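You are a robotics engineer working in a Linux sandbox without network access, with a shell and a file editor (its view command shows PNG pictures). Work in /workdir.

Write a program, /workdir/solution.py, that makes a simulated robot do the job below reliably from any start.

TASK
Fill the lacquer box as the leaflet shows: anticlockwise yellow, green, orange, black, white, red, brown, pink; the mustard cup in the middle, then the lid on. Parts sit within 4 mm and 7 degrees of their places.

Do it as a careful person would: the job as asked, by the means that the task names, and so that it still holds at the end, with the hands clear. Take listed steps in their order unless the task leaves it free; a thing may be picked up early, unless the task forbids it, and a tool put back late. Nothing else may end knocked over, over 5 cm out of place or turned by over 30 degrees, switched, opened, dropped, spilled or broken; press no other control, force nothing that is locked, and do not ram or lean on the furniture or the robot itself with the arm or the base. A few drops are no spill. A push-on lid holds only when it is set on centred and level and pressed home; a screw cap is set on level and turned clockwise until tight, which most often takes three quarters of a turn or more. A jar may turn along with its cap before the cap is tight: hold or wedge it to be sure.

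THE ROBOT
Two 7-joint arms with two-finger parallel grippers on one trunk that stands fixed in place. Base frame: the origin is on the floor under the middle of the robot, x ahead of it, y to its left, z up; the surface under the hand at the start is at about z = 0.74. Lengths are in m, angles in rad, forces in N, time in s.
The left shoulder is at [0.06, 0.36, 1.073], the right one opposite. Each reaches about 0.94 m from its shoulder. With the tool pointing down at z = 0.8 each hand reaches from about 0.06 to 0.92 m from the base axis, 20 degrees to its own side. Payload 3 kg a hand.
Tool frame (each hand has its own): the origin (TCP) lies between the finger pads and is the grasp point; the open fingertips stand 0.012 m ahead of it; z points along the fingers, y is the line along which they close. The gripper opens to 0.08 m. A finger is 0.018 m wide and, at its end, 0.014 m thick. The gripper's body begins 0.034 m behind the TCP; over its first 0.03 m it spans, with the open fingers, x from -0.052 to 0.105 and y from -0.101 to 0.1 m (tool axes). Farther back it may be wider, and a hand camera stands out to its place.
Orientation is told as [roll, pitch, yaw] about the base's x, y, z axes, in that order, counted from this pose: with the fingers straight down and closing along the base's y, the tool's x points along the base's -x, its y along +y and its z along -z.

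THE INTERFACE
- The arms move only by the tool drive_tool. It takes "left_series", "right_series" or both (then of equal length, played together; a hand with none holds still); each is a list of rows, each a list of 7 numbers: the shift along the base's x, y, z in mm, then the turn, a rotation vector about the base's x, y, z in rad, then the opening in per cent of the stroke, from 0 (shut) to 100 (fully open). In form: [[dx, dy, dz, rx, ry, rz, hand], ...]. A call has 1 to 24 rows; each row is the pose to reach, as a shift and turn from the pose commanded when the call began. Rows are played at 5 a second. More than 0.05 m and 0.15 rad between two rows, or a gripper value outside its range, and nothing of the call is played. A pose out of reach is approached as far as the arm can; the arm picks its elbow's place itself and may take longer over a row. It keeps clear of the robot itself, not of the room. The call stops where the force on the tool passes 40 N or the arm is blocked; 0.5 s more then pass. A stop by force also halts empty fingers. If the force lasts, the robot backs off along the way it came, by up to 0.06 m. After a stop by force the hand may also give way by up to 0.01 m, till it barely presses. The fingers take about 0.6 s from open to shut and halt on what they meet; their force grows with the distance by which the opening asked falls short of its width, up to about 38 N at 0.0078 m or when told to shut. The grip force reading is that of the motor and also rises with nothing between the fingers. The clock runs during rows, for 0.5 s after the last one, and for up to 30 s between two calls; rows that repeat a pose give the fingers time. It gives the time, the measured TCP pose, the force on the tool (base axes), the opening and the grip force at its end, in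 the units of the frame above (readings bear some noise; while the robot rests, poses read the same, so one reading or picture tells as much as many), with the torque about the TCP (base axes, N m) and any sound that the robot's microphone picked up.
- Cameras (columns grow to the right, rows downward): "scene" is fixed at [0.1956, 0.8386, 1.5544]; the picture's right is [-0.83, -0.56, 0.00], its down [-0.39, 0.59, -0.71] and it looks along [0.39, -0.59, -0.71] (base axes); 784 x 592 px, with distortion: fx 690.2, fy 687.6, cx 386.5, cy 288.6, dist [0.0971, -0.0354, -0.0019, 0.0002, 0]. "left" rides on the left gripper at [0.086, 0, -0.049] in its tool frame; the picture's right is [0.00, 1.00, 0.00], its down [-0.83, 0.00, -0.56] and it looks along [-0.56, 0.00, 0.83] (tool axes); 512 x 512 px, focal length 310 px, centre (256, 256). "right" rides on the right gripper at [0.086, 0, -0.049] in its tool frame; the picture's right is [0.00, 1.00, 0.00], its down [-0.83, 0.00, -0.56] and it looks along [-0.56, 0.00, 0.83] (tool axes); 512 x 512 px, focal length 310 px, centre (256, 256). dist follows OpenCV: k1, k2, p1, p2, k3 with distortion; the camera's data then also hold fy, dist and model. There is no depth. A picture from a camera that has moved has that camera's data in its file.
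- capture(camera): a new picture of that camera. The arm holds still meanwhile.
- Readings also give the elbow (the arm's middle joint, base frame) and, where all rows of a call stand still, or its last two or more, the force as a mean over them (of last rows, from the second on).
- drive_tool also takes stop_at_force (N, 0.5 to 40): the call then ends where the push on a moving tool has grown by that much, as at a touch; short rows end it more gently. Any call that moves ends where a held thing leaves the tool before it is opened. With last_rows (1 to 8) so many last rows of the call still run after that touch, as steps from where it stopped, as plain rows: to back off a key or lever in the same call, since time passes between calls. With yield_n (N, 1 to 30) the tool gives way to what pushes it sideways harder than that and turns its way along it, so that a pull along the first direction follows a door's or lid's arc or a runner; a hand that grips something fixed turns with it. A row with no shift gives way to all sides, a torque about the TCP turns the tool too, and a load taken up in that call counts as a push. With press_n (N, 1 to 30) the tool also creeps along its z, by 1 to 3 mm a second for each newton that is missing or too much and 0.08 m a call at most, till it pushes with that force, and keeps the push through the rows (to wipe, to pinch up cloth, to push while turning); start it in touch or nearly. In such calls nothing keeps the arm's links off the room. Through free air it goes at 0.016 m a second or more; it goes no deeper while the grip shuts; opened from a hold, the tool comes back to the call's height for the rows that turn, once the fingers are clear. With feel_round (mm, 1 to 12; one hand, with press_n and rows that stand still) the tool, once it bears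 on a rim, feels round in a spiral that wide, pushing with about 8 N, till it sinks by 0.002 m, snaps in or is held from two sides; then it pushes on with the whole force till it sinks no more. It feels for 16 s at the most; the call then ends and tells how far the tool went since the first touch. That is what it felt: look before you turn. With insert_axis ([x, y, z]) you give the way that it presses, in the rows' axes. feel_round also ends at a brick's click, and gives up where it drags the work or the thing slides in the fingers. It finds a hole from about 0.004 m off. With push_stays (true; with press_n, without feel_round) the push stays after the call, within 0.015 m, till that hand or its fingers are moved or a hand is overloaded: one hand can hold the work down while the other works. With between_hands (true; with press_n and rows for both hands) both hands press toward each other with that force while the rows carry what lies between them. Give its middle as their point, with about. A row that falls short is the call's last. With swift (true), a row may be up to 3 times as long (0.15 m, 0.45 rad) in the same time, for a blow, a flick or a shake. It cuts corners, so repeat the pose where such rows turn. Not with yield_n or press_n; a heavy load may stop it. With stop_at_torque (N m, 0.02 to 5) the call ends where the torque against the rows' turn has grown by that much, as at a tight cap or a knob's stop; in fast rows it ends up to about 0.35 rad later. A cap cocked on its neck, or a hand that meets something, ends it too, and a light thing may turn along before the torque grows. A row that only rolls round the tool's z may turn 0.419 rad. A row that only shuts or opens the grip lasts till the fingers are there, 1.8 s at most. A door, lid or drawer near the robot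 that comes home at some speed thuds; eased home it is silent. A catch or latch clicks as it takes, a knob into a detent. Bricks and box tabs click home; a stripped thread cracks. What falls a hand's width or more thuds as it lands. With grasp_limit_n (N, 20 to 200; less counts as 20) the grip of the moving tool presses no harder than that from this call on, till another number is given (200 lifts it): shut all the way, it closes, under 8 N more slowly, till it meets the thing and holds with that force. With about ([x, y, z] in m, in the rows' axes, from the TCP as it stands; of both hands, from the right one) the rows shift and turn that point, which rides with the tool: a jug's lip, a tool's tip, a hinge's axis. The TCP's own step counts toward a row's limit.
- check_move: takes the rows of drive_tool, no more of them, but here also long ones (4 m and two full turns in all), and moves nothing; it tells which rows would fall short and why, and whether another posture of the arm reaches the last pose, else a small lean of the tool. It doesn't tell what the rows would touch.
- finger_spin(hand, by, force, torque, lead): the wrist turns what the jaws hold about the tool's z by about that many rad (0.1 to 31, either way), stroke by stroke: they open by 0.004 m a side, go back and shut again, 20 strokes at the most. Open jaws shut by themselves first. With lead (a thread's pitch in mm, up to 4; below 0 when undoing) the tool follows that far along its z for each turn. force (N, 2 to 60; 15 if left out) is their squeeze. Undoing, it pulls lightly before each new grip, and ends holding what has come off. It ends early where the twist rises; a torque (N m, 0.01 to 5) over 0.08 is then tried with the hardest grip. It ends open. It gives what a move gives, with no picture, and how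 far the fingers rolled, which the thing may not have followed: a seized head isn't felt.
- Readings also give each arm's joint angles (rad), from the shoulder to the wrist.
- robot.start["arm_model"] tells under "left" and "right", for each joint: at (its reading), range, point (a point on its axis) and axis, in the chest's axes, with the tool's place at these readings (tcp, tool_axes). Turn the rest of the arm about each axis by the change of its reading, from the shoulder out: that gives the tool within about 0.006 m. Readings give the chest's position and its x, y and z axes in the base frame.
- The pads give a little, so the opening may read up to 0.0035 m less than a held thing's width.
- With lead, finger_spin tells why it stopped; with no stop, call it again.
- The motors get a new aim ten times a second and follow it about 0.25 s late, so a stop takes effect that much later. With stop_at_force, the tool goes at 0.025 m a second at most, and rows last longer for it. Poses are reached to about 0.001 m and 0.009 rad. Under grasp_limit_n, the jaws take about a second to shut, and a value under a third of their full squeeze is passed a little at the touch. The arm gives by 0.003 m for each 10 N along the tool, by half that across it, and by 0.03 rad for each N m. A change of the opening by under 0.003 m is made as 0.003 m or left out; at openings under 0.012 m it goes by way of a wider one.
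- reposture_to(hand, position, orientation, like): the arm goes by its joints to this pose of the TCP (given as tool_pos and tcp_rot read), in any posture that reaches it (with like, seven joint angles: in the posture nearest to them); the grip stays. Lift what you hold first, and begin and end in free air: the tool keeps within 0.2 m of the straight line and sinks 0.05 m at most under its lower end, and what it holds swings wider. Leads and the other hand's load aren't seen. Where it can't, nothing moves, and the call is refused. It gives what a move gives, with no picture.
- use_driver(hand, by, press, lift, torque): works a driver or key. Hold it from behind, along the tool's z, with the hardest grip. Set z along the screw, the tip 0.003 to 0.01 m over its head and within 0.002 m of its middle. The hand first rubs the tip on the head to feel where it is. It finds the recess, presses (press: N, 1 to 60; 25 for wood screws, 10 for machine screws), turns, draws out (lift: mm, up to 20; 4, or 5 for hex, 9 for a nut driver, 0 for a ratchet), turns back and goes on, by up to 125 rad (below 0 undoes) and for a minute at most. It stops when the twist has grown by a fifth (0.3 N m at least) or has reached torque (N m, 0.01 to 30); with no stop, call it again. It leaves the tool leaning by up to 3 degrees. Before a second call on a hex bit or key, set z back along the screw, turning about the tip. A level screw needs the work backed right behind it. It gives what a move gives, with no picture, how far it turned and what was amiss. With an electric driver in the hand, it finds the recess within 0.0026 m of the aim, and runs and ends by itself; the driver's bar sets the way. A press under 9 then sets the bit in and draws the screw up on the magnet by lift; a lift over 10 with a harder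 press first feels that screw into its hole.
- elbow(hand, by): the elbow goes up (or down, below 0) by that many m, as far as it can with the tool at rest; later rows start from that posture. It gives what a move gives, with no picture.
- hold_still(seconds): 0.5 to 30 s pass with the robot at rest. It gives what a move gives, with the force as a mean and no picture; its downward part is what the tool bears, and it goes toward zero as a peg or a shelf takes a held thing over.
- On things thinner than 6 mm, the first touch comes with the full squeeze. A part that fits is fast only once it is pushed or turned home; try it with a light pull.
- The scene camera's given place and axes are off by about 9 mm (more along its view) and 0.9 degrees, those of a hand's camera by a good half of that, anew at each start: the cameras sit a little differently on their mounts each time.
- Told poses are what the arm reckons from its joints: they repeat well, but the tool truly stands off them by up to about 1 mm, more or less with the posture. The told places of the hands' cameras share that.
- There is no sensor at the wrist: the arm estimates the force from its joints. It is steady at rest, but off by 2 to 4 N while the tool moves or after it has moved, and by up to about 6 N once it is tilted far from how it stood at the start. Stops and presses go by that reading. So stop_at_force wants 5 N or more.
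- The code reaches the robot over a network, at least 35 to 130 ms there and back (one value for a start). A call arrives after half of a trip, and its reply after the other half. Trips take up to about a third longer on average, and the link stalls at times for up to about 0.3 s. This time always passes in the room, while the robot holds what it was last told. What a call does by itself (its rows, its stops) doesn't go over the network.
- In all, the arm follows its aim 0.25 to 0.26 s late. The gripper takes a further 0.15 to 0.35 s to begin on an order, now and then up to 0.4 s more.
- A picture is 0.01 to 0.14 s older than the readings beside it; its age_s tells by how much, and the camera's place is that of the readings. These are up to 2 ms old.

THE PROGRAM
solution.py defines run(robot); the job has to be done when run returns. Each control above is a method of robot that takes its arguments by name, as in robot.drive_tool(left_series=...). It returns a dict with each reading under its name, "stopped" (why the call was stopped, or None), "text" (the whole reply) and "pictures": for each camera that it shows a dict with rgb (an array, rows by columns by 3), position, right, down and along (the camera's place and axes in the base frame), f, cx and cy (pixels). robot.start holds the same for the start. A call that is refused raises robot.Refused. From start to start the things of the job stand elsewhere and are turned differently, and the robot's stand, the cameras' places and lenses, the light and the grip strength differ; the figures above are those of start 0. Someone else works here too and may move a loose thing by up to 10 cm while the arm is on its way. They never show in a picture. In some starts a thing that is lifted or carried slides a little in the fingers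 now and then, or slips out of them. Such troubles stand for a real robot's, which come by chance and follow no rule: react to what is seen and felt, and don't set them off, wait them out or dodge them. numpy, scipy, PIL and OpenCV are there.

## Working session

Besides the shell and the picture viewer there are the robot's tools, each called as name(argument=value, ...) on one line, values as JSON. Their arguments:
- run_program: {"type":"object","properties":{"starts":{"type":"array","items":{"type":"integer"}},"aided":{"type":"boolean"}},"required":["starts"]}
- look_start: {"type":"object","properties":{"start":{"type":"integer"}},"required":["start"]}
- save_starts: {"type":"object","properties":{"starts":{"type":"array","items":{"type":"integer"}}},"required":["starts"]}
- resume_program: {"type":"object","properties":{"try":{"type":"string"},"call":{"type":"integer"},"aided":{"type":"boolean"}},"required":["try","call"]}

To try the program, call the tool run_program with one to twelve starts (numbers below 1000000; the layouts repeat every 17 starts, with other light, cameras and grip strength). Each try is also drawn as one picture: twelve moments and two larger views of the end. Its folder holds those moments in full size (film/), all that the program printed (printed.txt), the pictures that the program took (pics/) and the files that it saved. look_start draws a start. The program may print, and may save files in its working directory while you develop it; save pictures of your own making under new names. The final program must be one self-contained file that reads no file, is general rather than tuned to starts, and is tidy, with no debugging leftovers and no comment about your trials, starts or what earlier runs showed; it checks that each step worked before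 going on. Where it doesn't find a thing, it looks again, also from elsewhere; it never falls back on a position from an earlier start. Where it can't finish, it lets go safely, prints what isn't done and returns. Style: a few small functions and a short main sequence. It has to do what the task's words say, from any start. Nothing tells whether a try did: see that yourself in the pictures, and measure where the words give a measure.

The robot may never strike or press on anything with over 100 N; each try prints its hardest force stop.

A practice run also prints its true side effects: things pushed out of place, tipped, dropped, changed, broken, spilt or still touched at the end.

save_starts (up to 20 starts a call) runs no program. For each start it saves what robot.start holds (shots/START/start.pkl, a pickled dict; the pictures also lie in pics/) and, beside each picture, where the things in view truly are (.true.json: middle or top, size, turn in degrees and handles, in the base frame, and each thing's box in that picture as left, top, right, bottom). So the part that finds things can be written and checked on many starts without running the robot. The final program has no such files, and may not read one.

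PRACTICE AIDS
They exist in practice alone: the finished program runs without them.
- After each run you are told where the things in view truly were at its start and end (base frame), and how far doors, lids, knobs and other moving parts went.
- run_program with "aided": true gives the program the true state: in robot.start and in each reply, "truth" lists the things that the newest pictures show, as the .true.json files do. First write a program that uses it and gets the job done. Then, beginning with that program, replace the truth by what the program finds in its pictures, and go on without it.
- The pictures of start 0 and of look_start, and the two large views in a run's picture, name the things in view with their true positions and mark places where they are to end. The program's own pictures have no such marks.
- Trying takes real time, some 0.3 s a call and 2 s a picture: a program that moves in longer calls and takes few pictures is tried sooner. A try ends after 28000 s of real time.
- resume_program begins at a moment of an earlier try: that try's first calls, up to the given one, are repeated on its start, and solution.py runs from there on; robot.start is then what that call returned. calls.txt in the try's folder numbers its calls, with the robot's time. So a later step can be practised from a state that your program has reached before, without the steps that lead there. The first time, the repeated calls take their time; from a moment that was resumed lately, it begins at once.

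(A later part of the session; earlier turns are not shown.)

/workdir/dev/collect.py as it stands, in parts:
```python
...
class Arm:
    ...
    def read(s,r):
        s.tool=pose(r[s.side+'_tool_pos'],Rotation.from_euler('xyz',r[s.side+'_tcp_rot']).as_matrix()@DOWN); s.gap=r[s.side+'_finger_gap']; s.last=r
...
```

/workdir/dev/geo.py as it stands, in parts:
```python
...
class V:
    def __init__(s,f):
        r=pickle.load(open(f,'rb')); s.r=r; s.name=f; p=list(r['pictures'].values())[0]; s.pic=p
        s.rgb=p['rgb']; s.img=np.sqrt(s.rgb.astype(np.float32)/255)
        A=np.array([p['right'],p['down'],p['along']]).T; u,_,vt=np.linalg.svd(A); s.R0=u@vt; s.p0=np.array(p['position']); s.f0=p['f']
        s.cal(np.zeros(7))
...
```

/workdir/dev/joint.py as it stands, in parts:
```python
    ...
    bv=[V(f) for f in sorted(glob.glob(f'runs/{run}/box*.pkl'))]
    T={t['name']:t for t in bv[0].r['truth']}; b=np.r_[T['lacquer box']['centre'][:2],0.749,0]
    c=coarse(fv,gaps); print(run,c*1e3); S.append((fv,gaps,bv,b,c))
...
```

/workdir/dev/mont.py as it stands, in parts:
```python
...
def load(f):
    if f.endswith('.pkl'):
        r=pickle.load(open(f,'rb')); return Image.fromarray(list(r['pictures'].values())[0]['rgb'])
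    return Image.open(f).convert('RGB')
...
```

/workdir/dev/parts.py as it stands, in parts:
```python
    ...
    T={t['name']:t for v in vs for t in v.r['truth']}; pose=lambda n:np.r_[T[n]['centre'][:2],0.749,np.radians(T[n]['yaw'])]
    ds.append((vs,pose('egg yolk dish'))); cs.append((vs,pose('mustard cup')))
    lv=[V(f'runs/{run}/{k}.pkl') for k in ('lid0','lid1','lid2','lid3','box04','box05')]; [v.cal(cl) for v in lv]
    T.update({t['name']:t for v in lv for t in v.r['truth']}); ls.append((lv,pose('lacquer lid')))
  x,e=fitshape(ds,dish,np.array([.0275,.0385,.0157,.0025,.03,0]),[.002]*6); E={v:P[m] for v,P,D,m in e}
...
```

View /workdir/pics/a.png

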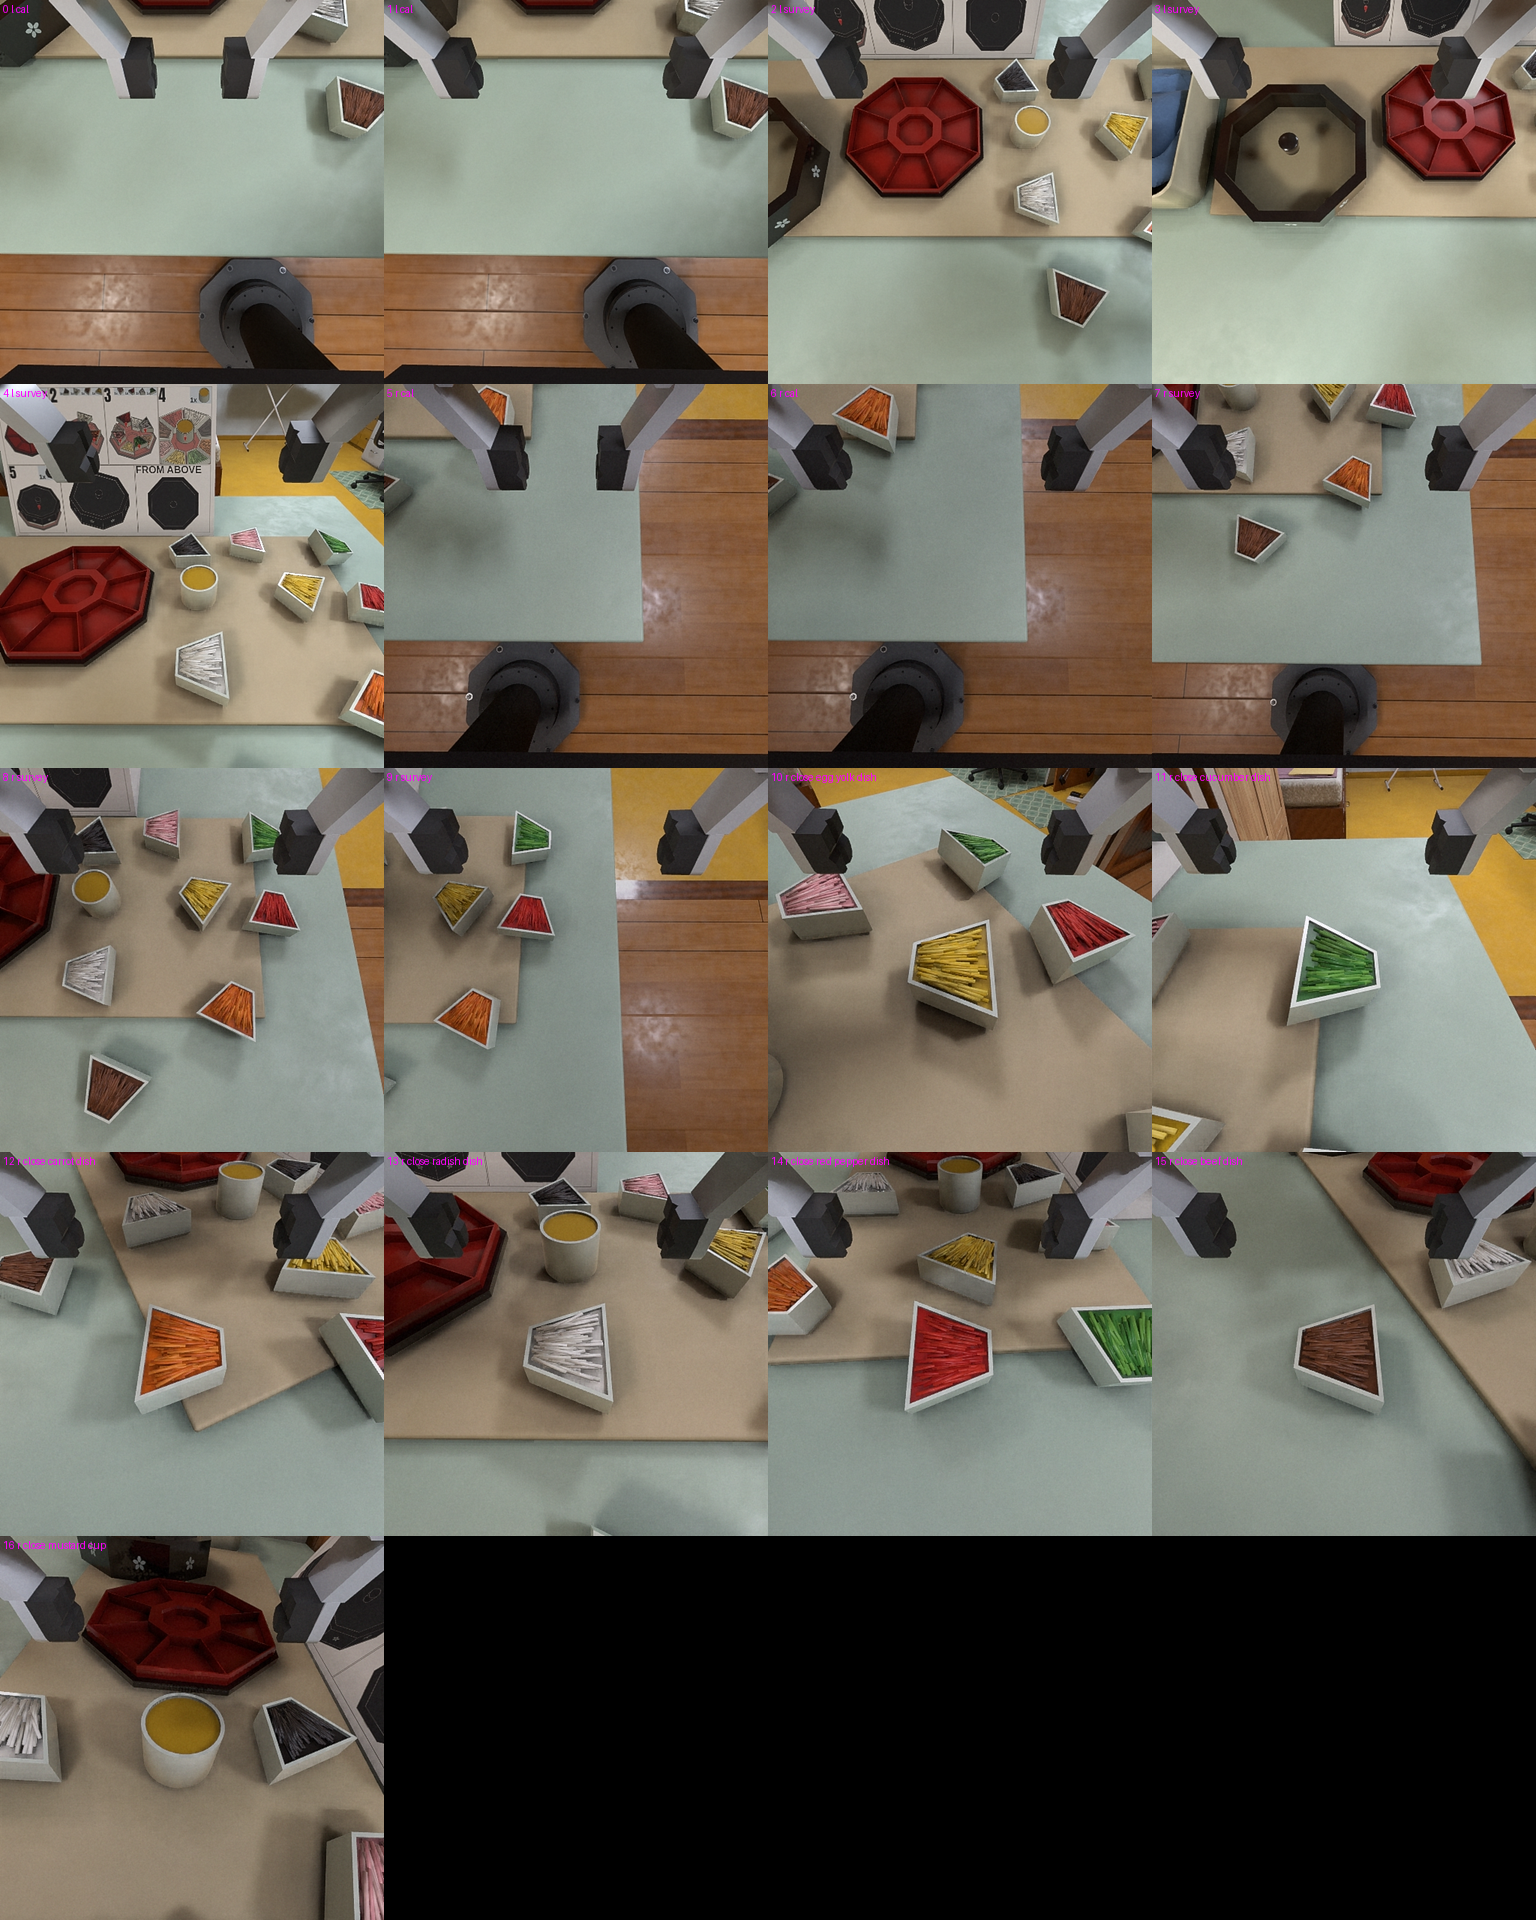

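View /workdir/start0/pics/000_scene.png

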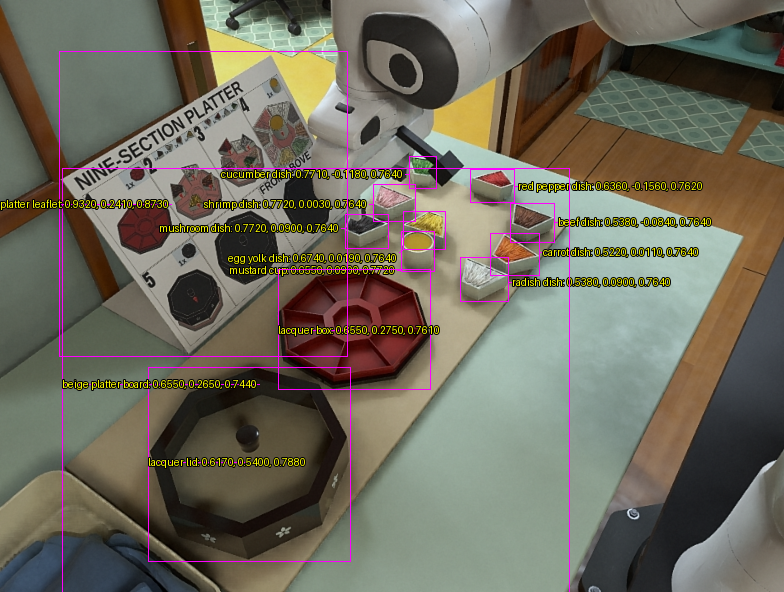

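```bash
cd /workdir; mkdir -p src; cat > src/a_geometry.py <<'E'
"""Fill the lacquer box as its leaflet shows, and put the lid on.

Things are found by fitting their edges in the pictures of the hand cameras. The left
arm sets every part in; what it cannot take squarely is first moved to a free spot.
Lengths are in metres, angles in radians, poses are 4 x 4 matrices.
"""
from itertools import product

import cv2
import numpy as np
from numpy.linalg import inv, norm
from scipy.spatial.transform import Rotation

MM, DEG = 0.001, np.pi / 180
TABLE, BOARD = 0.740, 0.749


# ---------------------------------------------------------------- geometry

def shift(x=0.0, y=0.0, z=0.0):
    T = np.eye(4)
    T[:3, 3] = x, y, z
    return T


def turn(x=0.0, y=0.0, z=0.0):
    T = np.eye(4)
    T[:3, :3] = Rotation.from_rotvec([x, y, z]).as_matrix()
    return T


def apply(T, points):
    return np.asarray(points) @ T[:3, :3].T + T[:3, 3]


def rotvec(T):
    return Rotation.from_matrix(T[:3, :3]).as_rotvec()


def tilt(T):
    return np.arccos(min(T[2, 2], 1.0))


def heading(T):
    return np.arctan2(T[1, 0] - T[0, 1], T[0, 0] + T[1, 1])


def wrap(angle, period=2 * np.pi):
    return (angle + period / 2) % period - period / 2


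def apart(A, B):
    return norm(A[:2, 3] - B[:2, 3])


class Shape:
    """An upright prism, given by its sides' directions and distances (degrees, mm).

    Its visible edges are rings (inset, height, sign): `rims` on top, and `profile`, of which
    the outermost shows. Sign 1 means paler inside the ring, -1 darker, 0 either.
    """

    def __init__(self, angles, distances, profile, rims=()):
        angles = np.array(angles) * DEG
        self.normals = np.c_[np.cos(angles), np.sin(angles), 0 * angles]
        self.distances = np.broadcast_to(distances, angles.shape) * MM
        self.profile = np.array(profile) * [MM, MM, 1]
        self.rims = np.array(rims).reshape(-1, 3) * [MM, MM, 1]
        self.height = self.profile[:, 1].max()
        self.planes = np.r_[np.c_[self.normals, -self.distances],
                            [[0, 0, 1, -self.height], [0, 0, -1, 0]]]

    def ring(self, inset, height):
        """The sides of a ring, as pairs of corners running anticlockwise."""
        n, d = self.normals[:, :2], self.distances - inset
        corners = np.linalg.solve(np.stack([np.roll(n, 1, 0), n], 1), np.c_[np.roll(d, 1), d][..., None])
        corners = np.c_[corners[..., 0], np.full(len(n), height)]
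        return np.stack([corners, np.roll(corners, -1, 0)], 1)

    def edges(self, eye):
        """The segments that show from `eye`, with their signs."""
        inset, height, sign = self.profile.T
        out = self.distances[:, None] - inset - (self.normals @ eye)[:, None]
        outermost = (out / (eye[2] - height)).argmax(1)
        rings = np.array([self.ring(*ring[:2]) for ring in self.profile])
        segments = [rings[outermost, np.arange(len(outermost))]] + [self.ring(*r[:2]) for r in self.rims]
        return np.concatenate(segments), np.r_[sign[outermost], np.repeat(self.rims[:, 2], len(outermost))]

    def distance(self, points):
        return (points @ self.planes[:, :3].T + self.planes[:, 3]).max(-1)

    def hides(self, eye, points, margin=1.5 * MM):
        """Which of the points lie behind or in the prism, seen from `eye`."""
        start = self.planes[:, :3] @ eye + self.planes[:, 3] - margin
        rate = (points - eye) @ self.planes[:, :3].T + 1e-12
        enter = np.where(rate < 0, -start / rate, 0).max(1)
        leave = np.where(rate > 0, -start / rate, 1).min(1)
        return np.maximum(enter, 0) < np.minimum(leave, 1)


OCTAGON = np.arange(8) * 45
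DISH = Shape([-90, 22.5, 90, 157.5], [27.6, 25.2, 27.6, 25.2], [(0, 4.2, 0), (0, 30, 1)],
             [(0, 30, 1), (2.9, 30, -1)])
CUP = Shape(np.arange(24) * 15, 26.9, [(0, 4.2, 0), (0, 46, 1)], [(0, 46, 1), (3, 46, -1)])
BOX = Shape(OCTAGON, 112, [(0, 4.1, -1), (0, 11.15, -1), (4.2, 18.3, -1), (8.4, 23.3, -1)],
            [(68.8, 21.7, 0), (82.7, 21.7, 0)])
LID = Shape(OCTAGON, 112, [(0, 0, -1), (0, 54.5, -1)], [(16, 54.5, 1)])
LEAFLET = Shape([0, 90, 180, 270], [153, 210, 153, 210], [(0, 0, 0)])
E
cat > src/b_vision.py <<'E'


# ---------------------------------------------------------------- pictures

CAMERA = np.array([[0, -0.827, -0.5622, 0.086], [1, 0, 0, 0], [0, -0.5622, 0.827, -0.0483], [0, 0, 0, 1]])
FINGER_EDGES = MM * np.array([
    [(9.0, 1, 10.1), (9.0, 14.1, 10.1)], [(9.0, 9.2, 10.1), (8.2, 9.7, -5.3)],
    [(9.0, 14.1, 10.1), (8.2, 14.8, -5.3)], [(8.2, 8.05, -5.3), (-8.2, 8.05, -5.3)],
    [(-8.2, 0, -5.3), (-8.2, 8.05, -5.3)], [(9.4, 15.2, -5.3), (10.1, 24.3, -20)],
    [(-9.4, 8.0, -5.3), (-10.1, 16.45, -20)]])
FINGER_HULLS = MM * np.array([
    [(x, y, z) for x in (-10, 10) for y, z in corners]
    for corners in ([(-1, 11), (15, 11), (16, -6), (-1, -6)], [(6, -5), (16, -5), (37, -38), (25, -38)])])


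def along(segments, spacing):
    """Points spread over segments, with the index of the segment that each lies on."""
    counts = np.ceil(norm(segments[:, 1] - segments[:, 0], axis=1) / spacing).astype(int)
    index = np.repeat(np.arange(len(segments)), counts)
    t = np.concatenate([0.1 + 0.8 * (np.arange(n) + 0.5) / n for n in counts])[:, None]
    return segments[index, 0] * (1 - t) + segments[index, 1] * t, index


def both_fingers(points, gap):
    points = points + [0, gap / 2, 0]
    return np.concatenate([points, points * [1, -1, 1]])


def sample(image, pixels):
    rows = pixels.reshape(len(pixels), -1, 2).astype(np.float32)
    values = cv2.remap(image, rows, None, cv2.INTER_CUBIC, borderMode=cv2.BORDER_REPLICATE)
    return values.reshape(pixels.shape[:-1] + image.shape[2:])


class View:
    """A hand camera's picture. `mount` is the camera's pose in the tool's frame."""

    def __init__(self, picture, mount, gap):
        told = shift(*picture["position"])
        axes = np.array([picture["right"], picture["down"], picture["along"]]).T
        told[:3, :3] = Rotation.from_matrix(axes).as_matrix()
        self.tool, self.gap = told @ inv(CAMERA), gap
        self.camera = self.tool @ mount
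        self.lens = np.array([[picture["f"], 0, picture["cx"] - 0.5],
                              [0, picture["f"], picture["cy"] - 0.5], [0, 0, 1]])
        self.image = np.sqrt(picture["rgb"].astype(np.float32) / 255)
        self.free = np.zeros(self.image.shape[:2], np.uint8)
        self.free[4:-4, 4:-4] = 1
        for hull in both_fingers(FINGER_HULLS, gap):
            cv2.fillConvexPoly(self.free, cv2.convexHull(self.pixels(self.tool, hull).round().astype(np.int32)), 0)

    def pixels(self, pose, points):
        rays = apply(inv(self.camera) @ pose, points) @ self.lens.T
        return rays[..., :2] / np.maximum(rays[..., 2:], MM)

    def shows(self, pose, points, others=()):
        """Which points are in the picture, and hidden neither by a finger nor by `others`."""
        u, v = np.clip(self.pixels(pose, points), 0, np.array(self.free.shape[::-1]) - 1).astype(int).T
        shown = self.free[v, u] > 0
        for shape, other in others:
            shown &= ~shape.hides((inv(other) @ self.camera)[:3, 3], apply(inv(other) @ pose, points))
        return shown


def edge_offsets(image, pixels, normals, signs, reach):
    """How far along its normal the nearest clear edge lies from each pixel (nan: none)."""
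    steps = np.arange(-reach - 1, reach + 1.01, 0.25)
    across = pixels[:, None] + normals[:, None] * steps[:, None]
    sideways = normals[:, None, ::-1] * [-1, 1]
    profile = np.mean([sample(image, across + k * sideways) for k in (-3, -1.5, 0, 1.5, 3)], 0)
    change, steps = profile[:, 4:] - profile[:, :-4], steps[2:-2]
    pale = profile.min(-1)
    strength = np.where(signs[:, None] == 0, norm(change, axis=-1) / 1.7, signs[:, None] * (pale[:, :-4] - pale[:, 4:]))
    a, b, c = strength[:, :-2], strength[:, 1:-1], strength[:, 2:]
    peaks = np.where((b >= a) & (b > c) & (b > 0.01), np.sqrt(np.abs(b)) * np.exp(-(steps[1:-1] / reach) ** 2), 0)
    exact = steps[1:-1] + 0.125 * (a - c) / np.minimum(a - 2 * b + c, -1e-9)
    return np.where(peaks.any(1), exact[np.arange(len(pixels)), peaks.argmax(1)], np.nan)


def edge_normals(view, pose, segments):
    ends = view.pixels(pose, segments)
    run = ends[:, 1] - ends[:, 0]
    return run[:, ::-1] * [-1, 1] / (norm(run, axis=1, keepdims=True) + 1e-9)


def nudge(step):
    return shift(*step[:3]) @ turn(*step[3:])


def align(match, play, reaches):
    """The small motion, within about `play`, that lays a model's edges on a picture's.

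    `match(step, reach)` pairs them up and returns the misses in pixels as a function of the step.
    """
    step = np.zeros(6)
    for reach in reaches:
        misses = match(step, reach)
        miss = misses(step)
        found = np.isfinite(miss)
        slope = np.array([(misses(step + 1e-6 * e) - miss) / 1e-6 for e in np.eye(6)]).T[found]
        change, prior = np.zeros(6), 1 / np.square(play)
        for scale in np.geomspace(reach, max(reach / 5, 0.4), 6):
            weighed = slope.T / (1 + ((miss[found] + slope @ change) / scale) ** 2) ** 2
            change = -np.linalg.solve(weighed @ slope + np.diag(prior), weighed @ miss[found] + prior * step)
        step = step + change
    return step, np.abs(np.nan_to_num(misses(step), nan=np.inf))


def calibrate(views):
    """The camera's true pose in the tool's frame, from the fingers in views of two openings."""
    models = []
    for view in views:
        segments = both_fingers(FINGER_EDGES, view.gap)
        points, index = along(segments, 3 * MM)
        models.append((view, points, edge_normals(view, view.tool, segments)[index]))
    side, depth = np.arange(-12, 12.1, 0.8) * MM, np.arange(-22, 22.1, 1.5) * MM
    grid, contrast = np.array(list(product(side, side, depth))), 0
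    for view, points, normals in models:
        pixels = view.pixels(view.camera, apply(inv(CAMERA), points[::2]) - grid[:, None])
        jump = sample(view.image, pixels + 1.5 * normals[::2]) - sample(view.image, pixels - 1.5 * normals[::2])
        contrast += np.minimum(norm(jump, axis=-1), 0.2).mean(1)
    rough = CAMERA @ shift(*grid[contrast.argmax()])

    def match(step, reach):
        def project(view, points, step):
            return view.pixels(view.camera @ inv(rough @ nudge(step)), points)
        targets = []
        for view, points, normals in models:
            pixels = project(view, points, step)
            offsets = edge_offsets(view.image, pixels, normals, np.zeros(len(points)), reach)
            offsets[(np.abs(pixels - view.lens[:2, 2]) > view.lens[:2, 2] - 4).any(1)] = np.nan
            targets.append(pixels + normals * offsets[:, None])
        return lambda step: np.concatenate([((project(view, points, step) - target) * normals).sum(1)
                                            for (view, points, normals), target in zip(models, targets)])

    step, miss = align(match, [5 * MM] * 3 + [0.5 * DEG] * 3, (4, 3, 2, 2))
    return rough @ nudge(step), np.mean(miss < 1)


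def fit(view, shape, guess, play, others=(), reaches=(6, 4, 3, 2, 2)):
    """Refine a pose. Also gives the share of the visible edges that agree, and the share that is visible."""
    centre = guess @ shift(z=shape.height)
    segments, signs = shape.edges((inv(guess) @ view.camera)[:3, 3])
    segments = segments - [0, 0, shape.height]
    points, index = along(segments, shape.distances.max() / 8)
    shown = view.shows(centre, points, others)
    if shown.sum() < 12:
        return guess, 0.0, 0.0
    points, index = points[shown], index[shown]

    def match(step, reach):
        pixels = view.pixels(centre @ nudge(step), points)
        normals = edge_normals(view, centre @ nudge(step), segments)[index]
        targets = pixels + normals * edge_offsets(view.image, pixels, normals, signs[index], reach)[:, None]
        return lambda step: ((view.pixels(centre @ nudge(step), points) - targets) * normals).sum(1)

    step, miss = align(match, play, reaches)
    return centre @ nudge(step) @ shift(z=-shape.height), np.mean(miss < 1), shown.mean()


def vote(view, rings, frame, cell, cells):
    """For each cell of a square round `frame`, how well the rings fit when centred there."""
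    size = max(np.abs(segments[..., :2]).max() for segments, _ in rings)
    border = int(size / cell) + 2
    half = cells // 2 + border
    plane = frame @ shift(-half * cell, -half * cell, rings[0][0][0, 0, 2]) @ np.diag([cell, cell, 1, 1])
    to_picture = view.lens @ (inv(view.camera) @ plane)[:3, [0, 1, 3]]
    flat, free = (cv2.warpPerspective(image, to_picture, (2 * half,) * 2, flags=cv2.WARP_INVERSE_MAP | cv2.INTER_LINEAR)
                  for image in (view.pale, view.free))
    gx, gy = cv2.Scharr(flat, -1, 1, 0, scale=1 / 32), cv2.Scharr(flat, -1, 0, 1, scale=1 / 32)
    weight = cv2.erode(free, None) / (cv2.magnitude(gx, gy) + 0.006)
    gx, gy, total = gx * weight, gy * weight, 0
    for segments, sign in rings:
        for a, b in segments[..., :2] / cell:
            nx, ny = (b - a)[::-1] * [-1, 1] / norm(b - a)
            agree = cv2.addWeighted(gx, nx, gy, ny, 0) ** 3
            agree = np.maximum(sign * agree, 0) if sign else np.abs(agree)
            spots = (np.linspace(a, b, min(int(norm(b - a) / 3), 8) + 3)[1:-1] + border).round().astype(int)
            total += cv2.dilate(sum(agree[j:j + cells, i:i + cells] for i, j in spots), None) / len(spots)
    return total / sum(len(segments) for segments, _ in rings)


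def search(view, shape, frames, span, count, cell=2 * MM):
    """The likeliest poses of a shape, among the given frames slid within their own planes."""
    rings = shape.rims if shape.rims[:, 2].any() else shape.profile[1:2] if len(shape.profile) > 1 else shape.profile
    rings = [(shape.ring(inset, height), int(sign)) for inset, height, sign in rings]
    cells, peaks = 2 * int(span / cell), []
    view.pale = cv2.GaussianBlur(view.image.min(-1), (0, 0), 0.7)
    for frame in frames:
        score = cv2.blur(vote(view, rings, frame, cell, cells), (3, 3))
        rows, columns = np.nonzero((score == cv2.dilate(score, np.ones((15, 15)))) & (score > 0.2))
        peaks += [(score[j, i], frame @ shift((i - cells // 2) * cell, (j - cells // 2) * cell)) for j, i in zip(rows, columns)]
    best = []
    for score, pose in sorted(peaks, key=lambda peak: -peak[0])[:400]:
        if len(best) < count and all(apart(pose, other) > 0.02 for _, other in best):
            best.append((score, pose))
    return best
E
cat > dev/lib.py <<'E'
import pickle,glob,time,os,sys
exec(''.join(open(f).read() for f in sorted(glob.glob('/workdir/src/*.py'))))
NAMES={'egg yolk dish':'yellow','cucumber dish':'green','carrot dish':'orange','mushroom dish':'black','radish dish':'white','red pepper dish':'red','beef dish':'brown','shrimp dish':'pink','mustard cup':'cup','lacquer lid':'lid','lacquer box':'box','platter leaflet':'leaflet'}
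def tpose(t):
    c=t['centre']; return shift(c[0],c[1],c[2]-t['size'][2]/2)@turn(z=t['yaw']*DEG)
def loadlog(d):
    L=pickle.load(open(d+'/log.pkl','rb')); M={}
    cf=d+'/cal.pkl'
    if os.path.exists(cf): M=pickle.load(open(cf,'rb'))
    else:
        for s in ('left','right'):
            vs=[View(e['pic'],CAMERA,e['gap']) for e in L if e['side']==s and e['tag']=='cal'][-2:]
            t=time.time(); M[s],q=calibrate(vs); D=inv(CAMERA)@M[s]; print(d,s,(D[:3,3]*1e3).round(1),(rotvec(D)/DEG).round(2),round(q,2),round(time.time()-t,1))
        pickle.dump(M,open(cf,'wb'))
    T={}
    for e in L:
        e['view']=View(e['pic'],M[e['side']],e['gap']); e['view'].rgb=e['pic']['rgb']
        for t in e['truth'] or []:
            if t['name'] in NAMES: T[NAMES[t['name']]]=t
    return L,T
def draw(view,things,sc=1.5,mask=False):
    im=cv2.resize((view.image**2*255).astype(np.uint8)[...,::-1],None,fx=sc,fy=sc,interpolation=cv2.INTER_CUBIC)
    if mask:
        cs,_=cv2.findContours(cv2.resize(view.free,None,fx=sc,fy=sc),cv2.RETR_LIST,cv2.CHAIN_APPROX_NONE); cv2.drawContours(im,cs,-1,(255,0,255),1)
    for sh,T in things:
        seg,_=sh.edges((inv(T)@view.camera)[:3,3]); P,_=along(seg,sh.distances.max()/8)
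        for q in view.pixels(T,P):
            if np.abs(q).max()<2000: cv2.circle(im,tuple(np.round(((q+.5)*sc-.5)*16).astype(int).tolist()),14,(255,255,0),-1,cv2.LINE_AA,4)
    return im[::-1,::-1].copy()
def sheet(ims,cols,out='/workdir/pics/a.png'):
    ims=list(ims)
    while len(ims)%cols: ims.append(ims[0]*0)
    cv2.imwrite(out,np.vstack([np.hstack(ims[i:i+cols]) for i in range(0,len(ims),cols)]))
E
cat > dev/t1.py <<'E'
exec(open('dev/lib.py').read())
FREE=[.01,.01,.008,.2,.2,.2]
def under(v,z):
    c=v.camera; return c[:3,3]+c[:3,2]*(z-c[2,3])/c[2,2]
for d in sorted(glob.glob('runs/005*')):
    L,T=loadlog(d)
    if len(sys.argv)>1 and not any(d.endswith(a) for a in sys.argv[1:]): continue
    for k,e in enumerate(L):
        if e['tag']!='survey': continue
        v=e['view']; u=under(v,.78); t=time.time()
        c=search(v,DISH,[shift(u[0],u[1],.746)@turn(z=a*DEG) for a in range(0,360,6)],0.27,12); t1=time.time()-t
        out=[]
        for s,p in c:
            f,q,vis=fit(v,DISH,p,FREE)
            n=min(T,key=lambda n:apart(tpose(T[n]),f)); e_=f@shift(z=.015); err=(e_[:3,3]-T[n]['centre'])*1e3
            if norm(err[:2])<15 and T[n]['size'][0]==.077: out.append(f"{n[:3]} {s:.2f} q{q:.2f} v{vis:.1f} e{err.round().astype(int).tolist()} y{wrap(heading(f)-T[n]['yaw']*DEG)/DEG:.0f} t{tilt(f)/DEG:.0f}/{T[n].get('tilt') or 0}")
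            elif q>.5: out.append(f"FALSE {s:.2f} q{q:.2f} v{vis:.1f}")
        print(d[-2:],k,f'{t1:.1f} {time.time()-t-t1:.1f}',' | '.join(out))
E
python3 dev/t1.py 21 20
```

```text
runs/005_start20 left [-6.3 -1.7 -2.4] [-0.26 -0.2  -0.49] 0.97 0.2
runs/005_start20 right [ -4.1   2.3 -12.9] [-0.11 -0.4  -0.21] 0.93 0.2
20 2 1.8 0.1 ora 0.78 q0.99 v0.9 e[0, 0, -1] y0 t0/0 | yel 0.76 q0.99 v1.0 e[0, -1, -2] y0 t0/0 | whi 0.70 q1.00 v1.0 e[0, 0, 0] y-0 t0/0 | bla 0.56 q1.00 v0.6 e[0, 0, -1] y-0 t1/0 | pin 0.54 q0.99 v0.9 e[1, -2, -3] y-0 t1/0 | FALSE 0.43 q0.80 v1.0 | FALSE 0.42 q0.74 v1.0 | FALSE 0.41 q0.82 v1.0 | FALSE 0.40 q0.74 v1.0 | FALSE 0.38 q0.82 v1.0 | FALSE 0.37 q0.54 v1.0
20 3 1.9 0.1 FALSE 0.43 q0.63 v1.0 | FALSE 0.42 q0.90 v1.0 | FALSE 0.39 q0.85 v1.0 | FALSE 0.36 q0.65 v1.0 | FALSE 0.36 q0.53 v1.0 | FALSE 0.35 q0.71 v1.0 | FALSE 0.34 q0.68 v1.0 | FALSE 0.34 q0.72 v1.0 | FALSE 0.34 q0.86 v1.0 | FALSE 0.33 q0.60 v1.0
20 4 1.9 0.1 bla 0.85 q1.00 v1.0 e[0, 0, 0] y0 t0/0 | yel 0.84 q1.00 v1.0 e[0, -1, -1] y0 t0/0 | pin 0.66 q0.97 v1.0 e[0, 0, 0] y-1 t1/0 | FALSE 0.45 q0.68 v1.0 | FALSE 0.43 q0.66 v1.0 | FALSE 0.42 q0.53 v1.0 | FALSE 0.40 q0.67 v1.0 | FALSE 0.39 q0.77 v1.0 | FALSE 0.38 q0.68 v1.0 | FALSE 0.38 q0.73 v1.0 | FALSE 0.37 q0.54 v1.0
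20 7 1.7 0.1 bro 0.83 q1.00 v1.0 e[2, 1, -4] y1 t1/0 | ora 0.82 q1.00 v1.0 e[2, 1, -4] y0 t1/0 | yel 0.79 q0.99 v1.0 e[2, 1, -5] y0 t1/0 | whi 0.64 q0.95 v1.0 e[2, 1, -5] y-1 t2/0 | FALSE 0.47 q0.52 v0.9 | red 0.44 q0.51 v0.9 e[-4, 2, 1] y0 t1/0 | FALSE 0.38 q0.53 v1.0
20 8 1.6 0.1 bla 0.87 q0.93 v1.0 e[3, 0, -4] y0 t0/0 | yel 0.86 q1.00 v1.0 e[3, 0, -4] y-0 t0/0 | ora 0.85 q0.97 v1.0 e[3, 0, -3] y0 t1/0 | pin 0.72 q0.98 v1.0 e[2, 0, -4] y-0 t1/0 | whi 0.71 q1.00 v1.0 e[3, 0, -4] y-0 t1/0 | red 0.60 q0.98 v0.7 e[3, 1, -4] y1 t1/0 | FALSE 0.42 q0.64 v1.0 | FALSE 0.37 q0.66 v1.0 | FALSE 0.36 q0.63 v1.0
20 9 1.6 0.1 red 0.85 q0.95 v1.0 e[6, 0, -11] y-0 t4/0 | ora 0.84 q1.00 v1.0 e[2, 0, -5] y0 t0/0 | yel 0.82 q1.00 v1.0 e[2, 0, -5] y-0 t1/0 | gre 0.61 q1.00 v1.0 e[0, 0, -2] y1 t13/14 | bla 0.48 q0.97 v0.8 e[6, 3, -9] y-3 t3/0 | FALSE 0.39 q0.64 v0.7 | FALSE 0.34 q0.63 v1.0 | FALSE 0.33 q0.54 v1.0
runs/005_start21 left [-2.1 -7.6 -1.8] [-0.41  0.4  -0.07] 0.91 0.2
runs/005_start21 right [-6.1 -1.5  3.1] [ 0.1   0.08 -0.31] 0.89 0.2
21 2 1.7 0.1 bro 0.82 q1.00 v1.0 e[1, -1, -1] y0 t1/0 | bla 0.82 q0.99 v1.0 e[1, -2, 0] y-0 t0/0 | whi 0.71 q1.00 v1.0 e[1, -1, 0] y-0 t1/0 | yel 0.68 q1.00 v1.0 e[-1, -1, 1] y0 t0/0 | FALSE 0.47 q0.76 v1.0 | FALSE 0.46 q0.57 v1.0 | FALSE 0.46 q0.71 v1.0 | FALSE 0.43 q0.89 v1.0 | FALSE 0.42 q0.79 v1.0 | FALSE 0.42 q0.79 v1.0 | FALSE 0.40 q0.58 v1.0
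21 3 1.9 0.1 FALSE 0.42 q0.80 v1.0 | FALSE 0.41 q0.77 v1.0 | FALSE 0.40 q0.78 v1.0 | FALSE 0.38 q0.73 v1.0 | FALSE 0.37 q0.60 v1.0 | FALSE 0.36 q0.91 v1.0 | FALSE 0.35 q0.82 v0.9 | FALSE 0.34 q0.61 v1.0 | FALSE 0.33 q0.73 v1.0
21 4 1.9 0.1 bla 0.77 q0.96 v1.0 e[3, -2, -1] y-0 t1/0 | yel 0.77 q1.00 v1.0 e[-1, -1, 2] y0 t1/0 | whi 0.73 q1.00 v1.0 e[1, -1, 0] y-0 t1/0 | pin 0.66 q0.98 v1.0 e[1, -3, 0] y0 t1/0 | FALSE 0.49 q0.65 v1.0 | FALSE 0.46 q0.72 v1.0 | FALSE 0.41 q0.62 v1.0 | FALSE 0.40 q0.53 v1.0 | FALSE 0.38 q0.89 v1.0 | FALSE 0.37 q0.75 v1.0 | FALSE 0.37 q0.52 v1.0 | FALSE 0.36 q0.88 v1.0
21 7 1.7 0.1 bro 0.81 q1.00 v1.0 e[5, 0, -1] y-0 t1/0 | ora 0.79 q1.00 v1.0 e[4, -1, 0] y-0 t1/0 | red 0.39 q0.80 v0.7 e[-3, 2, 6] y111 t11/12 | FALSE 0.32 q0.55 v1.0 | FALSE 0.29 q0.61 v1.0
21 8 1.5 0.1 ora 0.83 q1.00 v1.0 e[3, -1, -2] y-1 t5/0 | bro 0.81 q0.99 v1.0 e[4, 0, -2] y0 t1/0 | yel 0.78 q1.00 v1.0 e[3, 0, 1] y0 t1/0 | red 0.70 q1.00 v1.0 e[4, -1, -2] y0 t12/12 | pin 0.70 q0.99 v1.0 e[2, -1, 3] y1 t2/0 | whi 0.64 q0.99 v1.0 e[3, 0, 0] y-0 t2/0 | FALSE 0.49 q0.51 v1.0 | bla 0.47 q0.87 v0.8 e[4, 1, 0] y2 t2/0 | FALSE 0.41 q0.54 v1.0 | FALSE 0.38 q0.85 v1.0 | FALSE 0.37 q0.53 v1.0 | FALSE 0.36 q0.79 v0.6
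21 9 1.5 0.1 red 0.80 q1.00 v1.0 e[4, 0, 0] y0 t12/12 | ora 0.80 q1.00 v1.0 e[3, 0, -1] y-0 t1/0 | gre 0.69 q0.99 v1.0 e[3, -1, 3] y-1 t15/17 | yel 0.68 q1.00 v1.0 e[3, 0, 1] y0 t1/0 | FALSE 0.42 q0.54 v1.0 | FALSE 0.42 q0.56 v1.0 | FALSE 0.30 q0.59 v1.0 | FALSE 0.30 q0.55 v1.0
runs/005_start22 left [ 2.2  6.1 12.1] [0.04 0.2  0.5 ] 0.88 0.2
runs/005_start22 right [ 3.   5.8 -6.4] [ 0.29  0.07 -0.21] 0.97 0.2
runs/005_start23 left [-2.9 -0.5  0.2] [-0.26 -0.   -0.07] 0.94 0.2
runs/005_start23 right [-2.  -0.8  1.1] [-0.12 -0.11  0.11] 0.94 0.2
runs/005_start28 left [ 5.8  1.3 -2.2] [-0.19  0.06 -0.9 ] 0.95 0.2
runs/005_start28 right [-0.7 -0.9 -5.2] [-0.19 -0.32 -0.01] 0.92 0.2
runs/005_start31 left [-9.2 -2.7  0.3] [ 0.29 -0.14  0.32] 0.89 0.2
runs/005_start31 right [ 0.8  0.8 -0.4] [-0.21  0.09 -0.68] 0.93 0.2
runs/005_start36 left [-2.9  4.6 -9.7] [-0.33  0.    0.3 ] 0.86 0.2
runs/005_start36 right [-2.1 -3.  18.1] [-0.18  0.25  0.21] 0.61 0.2
runs/005_start47 left [-3.7 -4.5  3.7] [-0.09 -0.15  0.17] 0.72 0.2
runs/005_start47 right [ 3.3  0.4 -6.2] [-0.22  0.1  -0.06] 0.95 0.2
```

```bash
cd /workdir; cat > dev/t2.py <<'E'
exec(open('dev/lib.py').read())
ims=[]
for st,s in ((20,'right'),(21,'right'),(36,'right'),(47,'left')):
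    L,T=loadlog(f'runs/005_start{st}')
    for e in L:
        if e['side']==s and e['tag']=='cal':
            v=e['view']; sc=2; im=cv2.resize((v.image*255).astype(np.uint8)[...,::-1],None,fx=sc,fy=sc,interpolation=cv2.INTER_CUBIC)
            P,_=along(both_fingers(FINGER_EDGES,v.gap),.003)
            for q in v.pixels(v.tool,P): cv2.circle(im,tuple(np.round(((q+.5)*sc-.5)*16).astype(int).tolist()),14,(255,255,0),-1,cv2.LINE_AA,4)
            cs,_=cv2.findContours(cv2.resize(v.free,None,fx=sc,fy=sc),cv2.RETR_LIST,cv2.CHAIN_APPROX_NONE); cv2.drawContours(im,cs,-1,(255,0,255),1)
            ims.append(im[::-1,::-1][:340]); print(st,s,e['gap'],e['pic']['f'],e['pic'].get('age_s'))
sheet(ims,2)
E
python3 dev/t2.py
```

```text
20 right 0.0277 309.8 0.037
20 right 0.0799 309.8 0.033
21 right 0.0281 309.8 0.126
21 right 0.0799 309.8 0.137
36 right 0.0279 309.8 0.051
36 right 0.0797 309.8 0.032
47 left 0.0285 309.8 0.045
47 left 0.08 309.8 0.028
```

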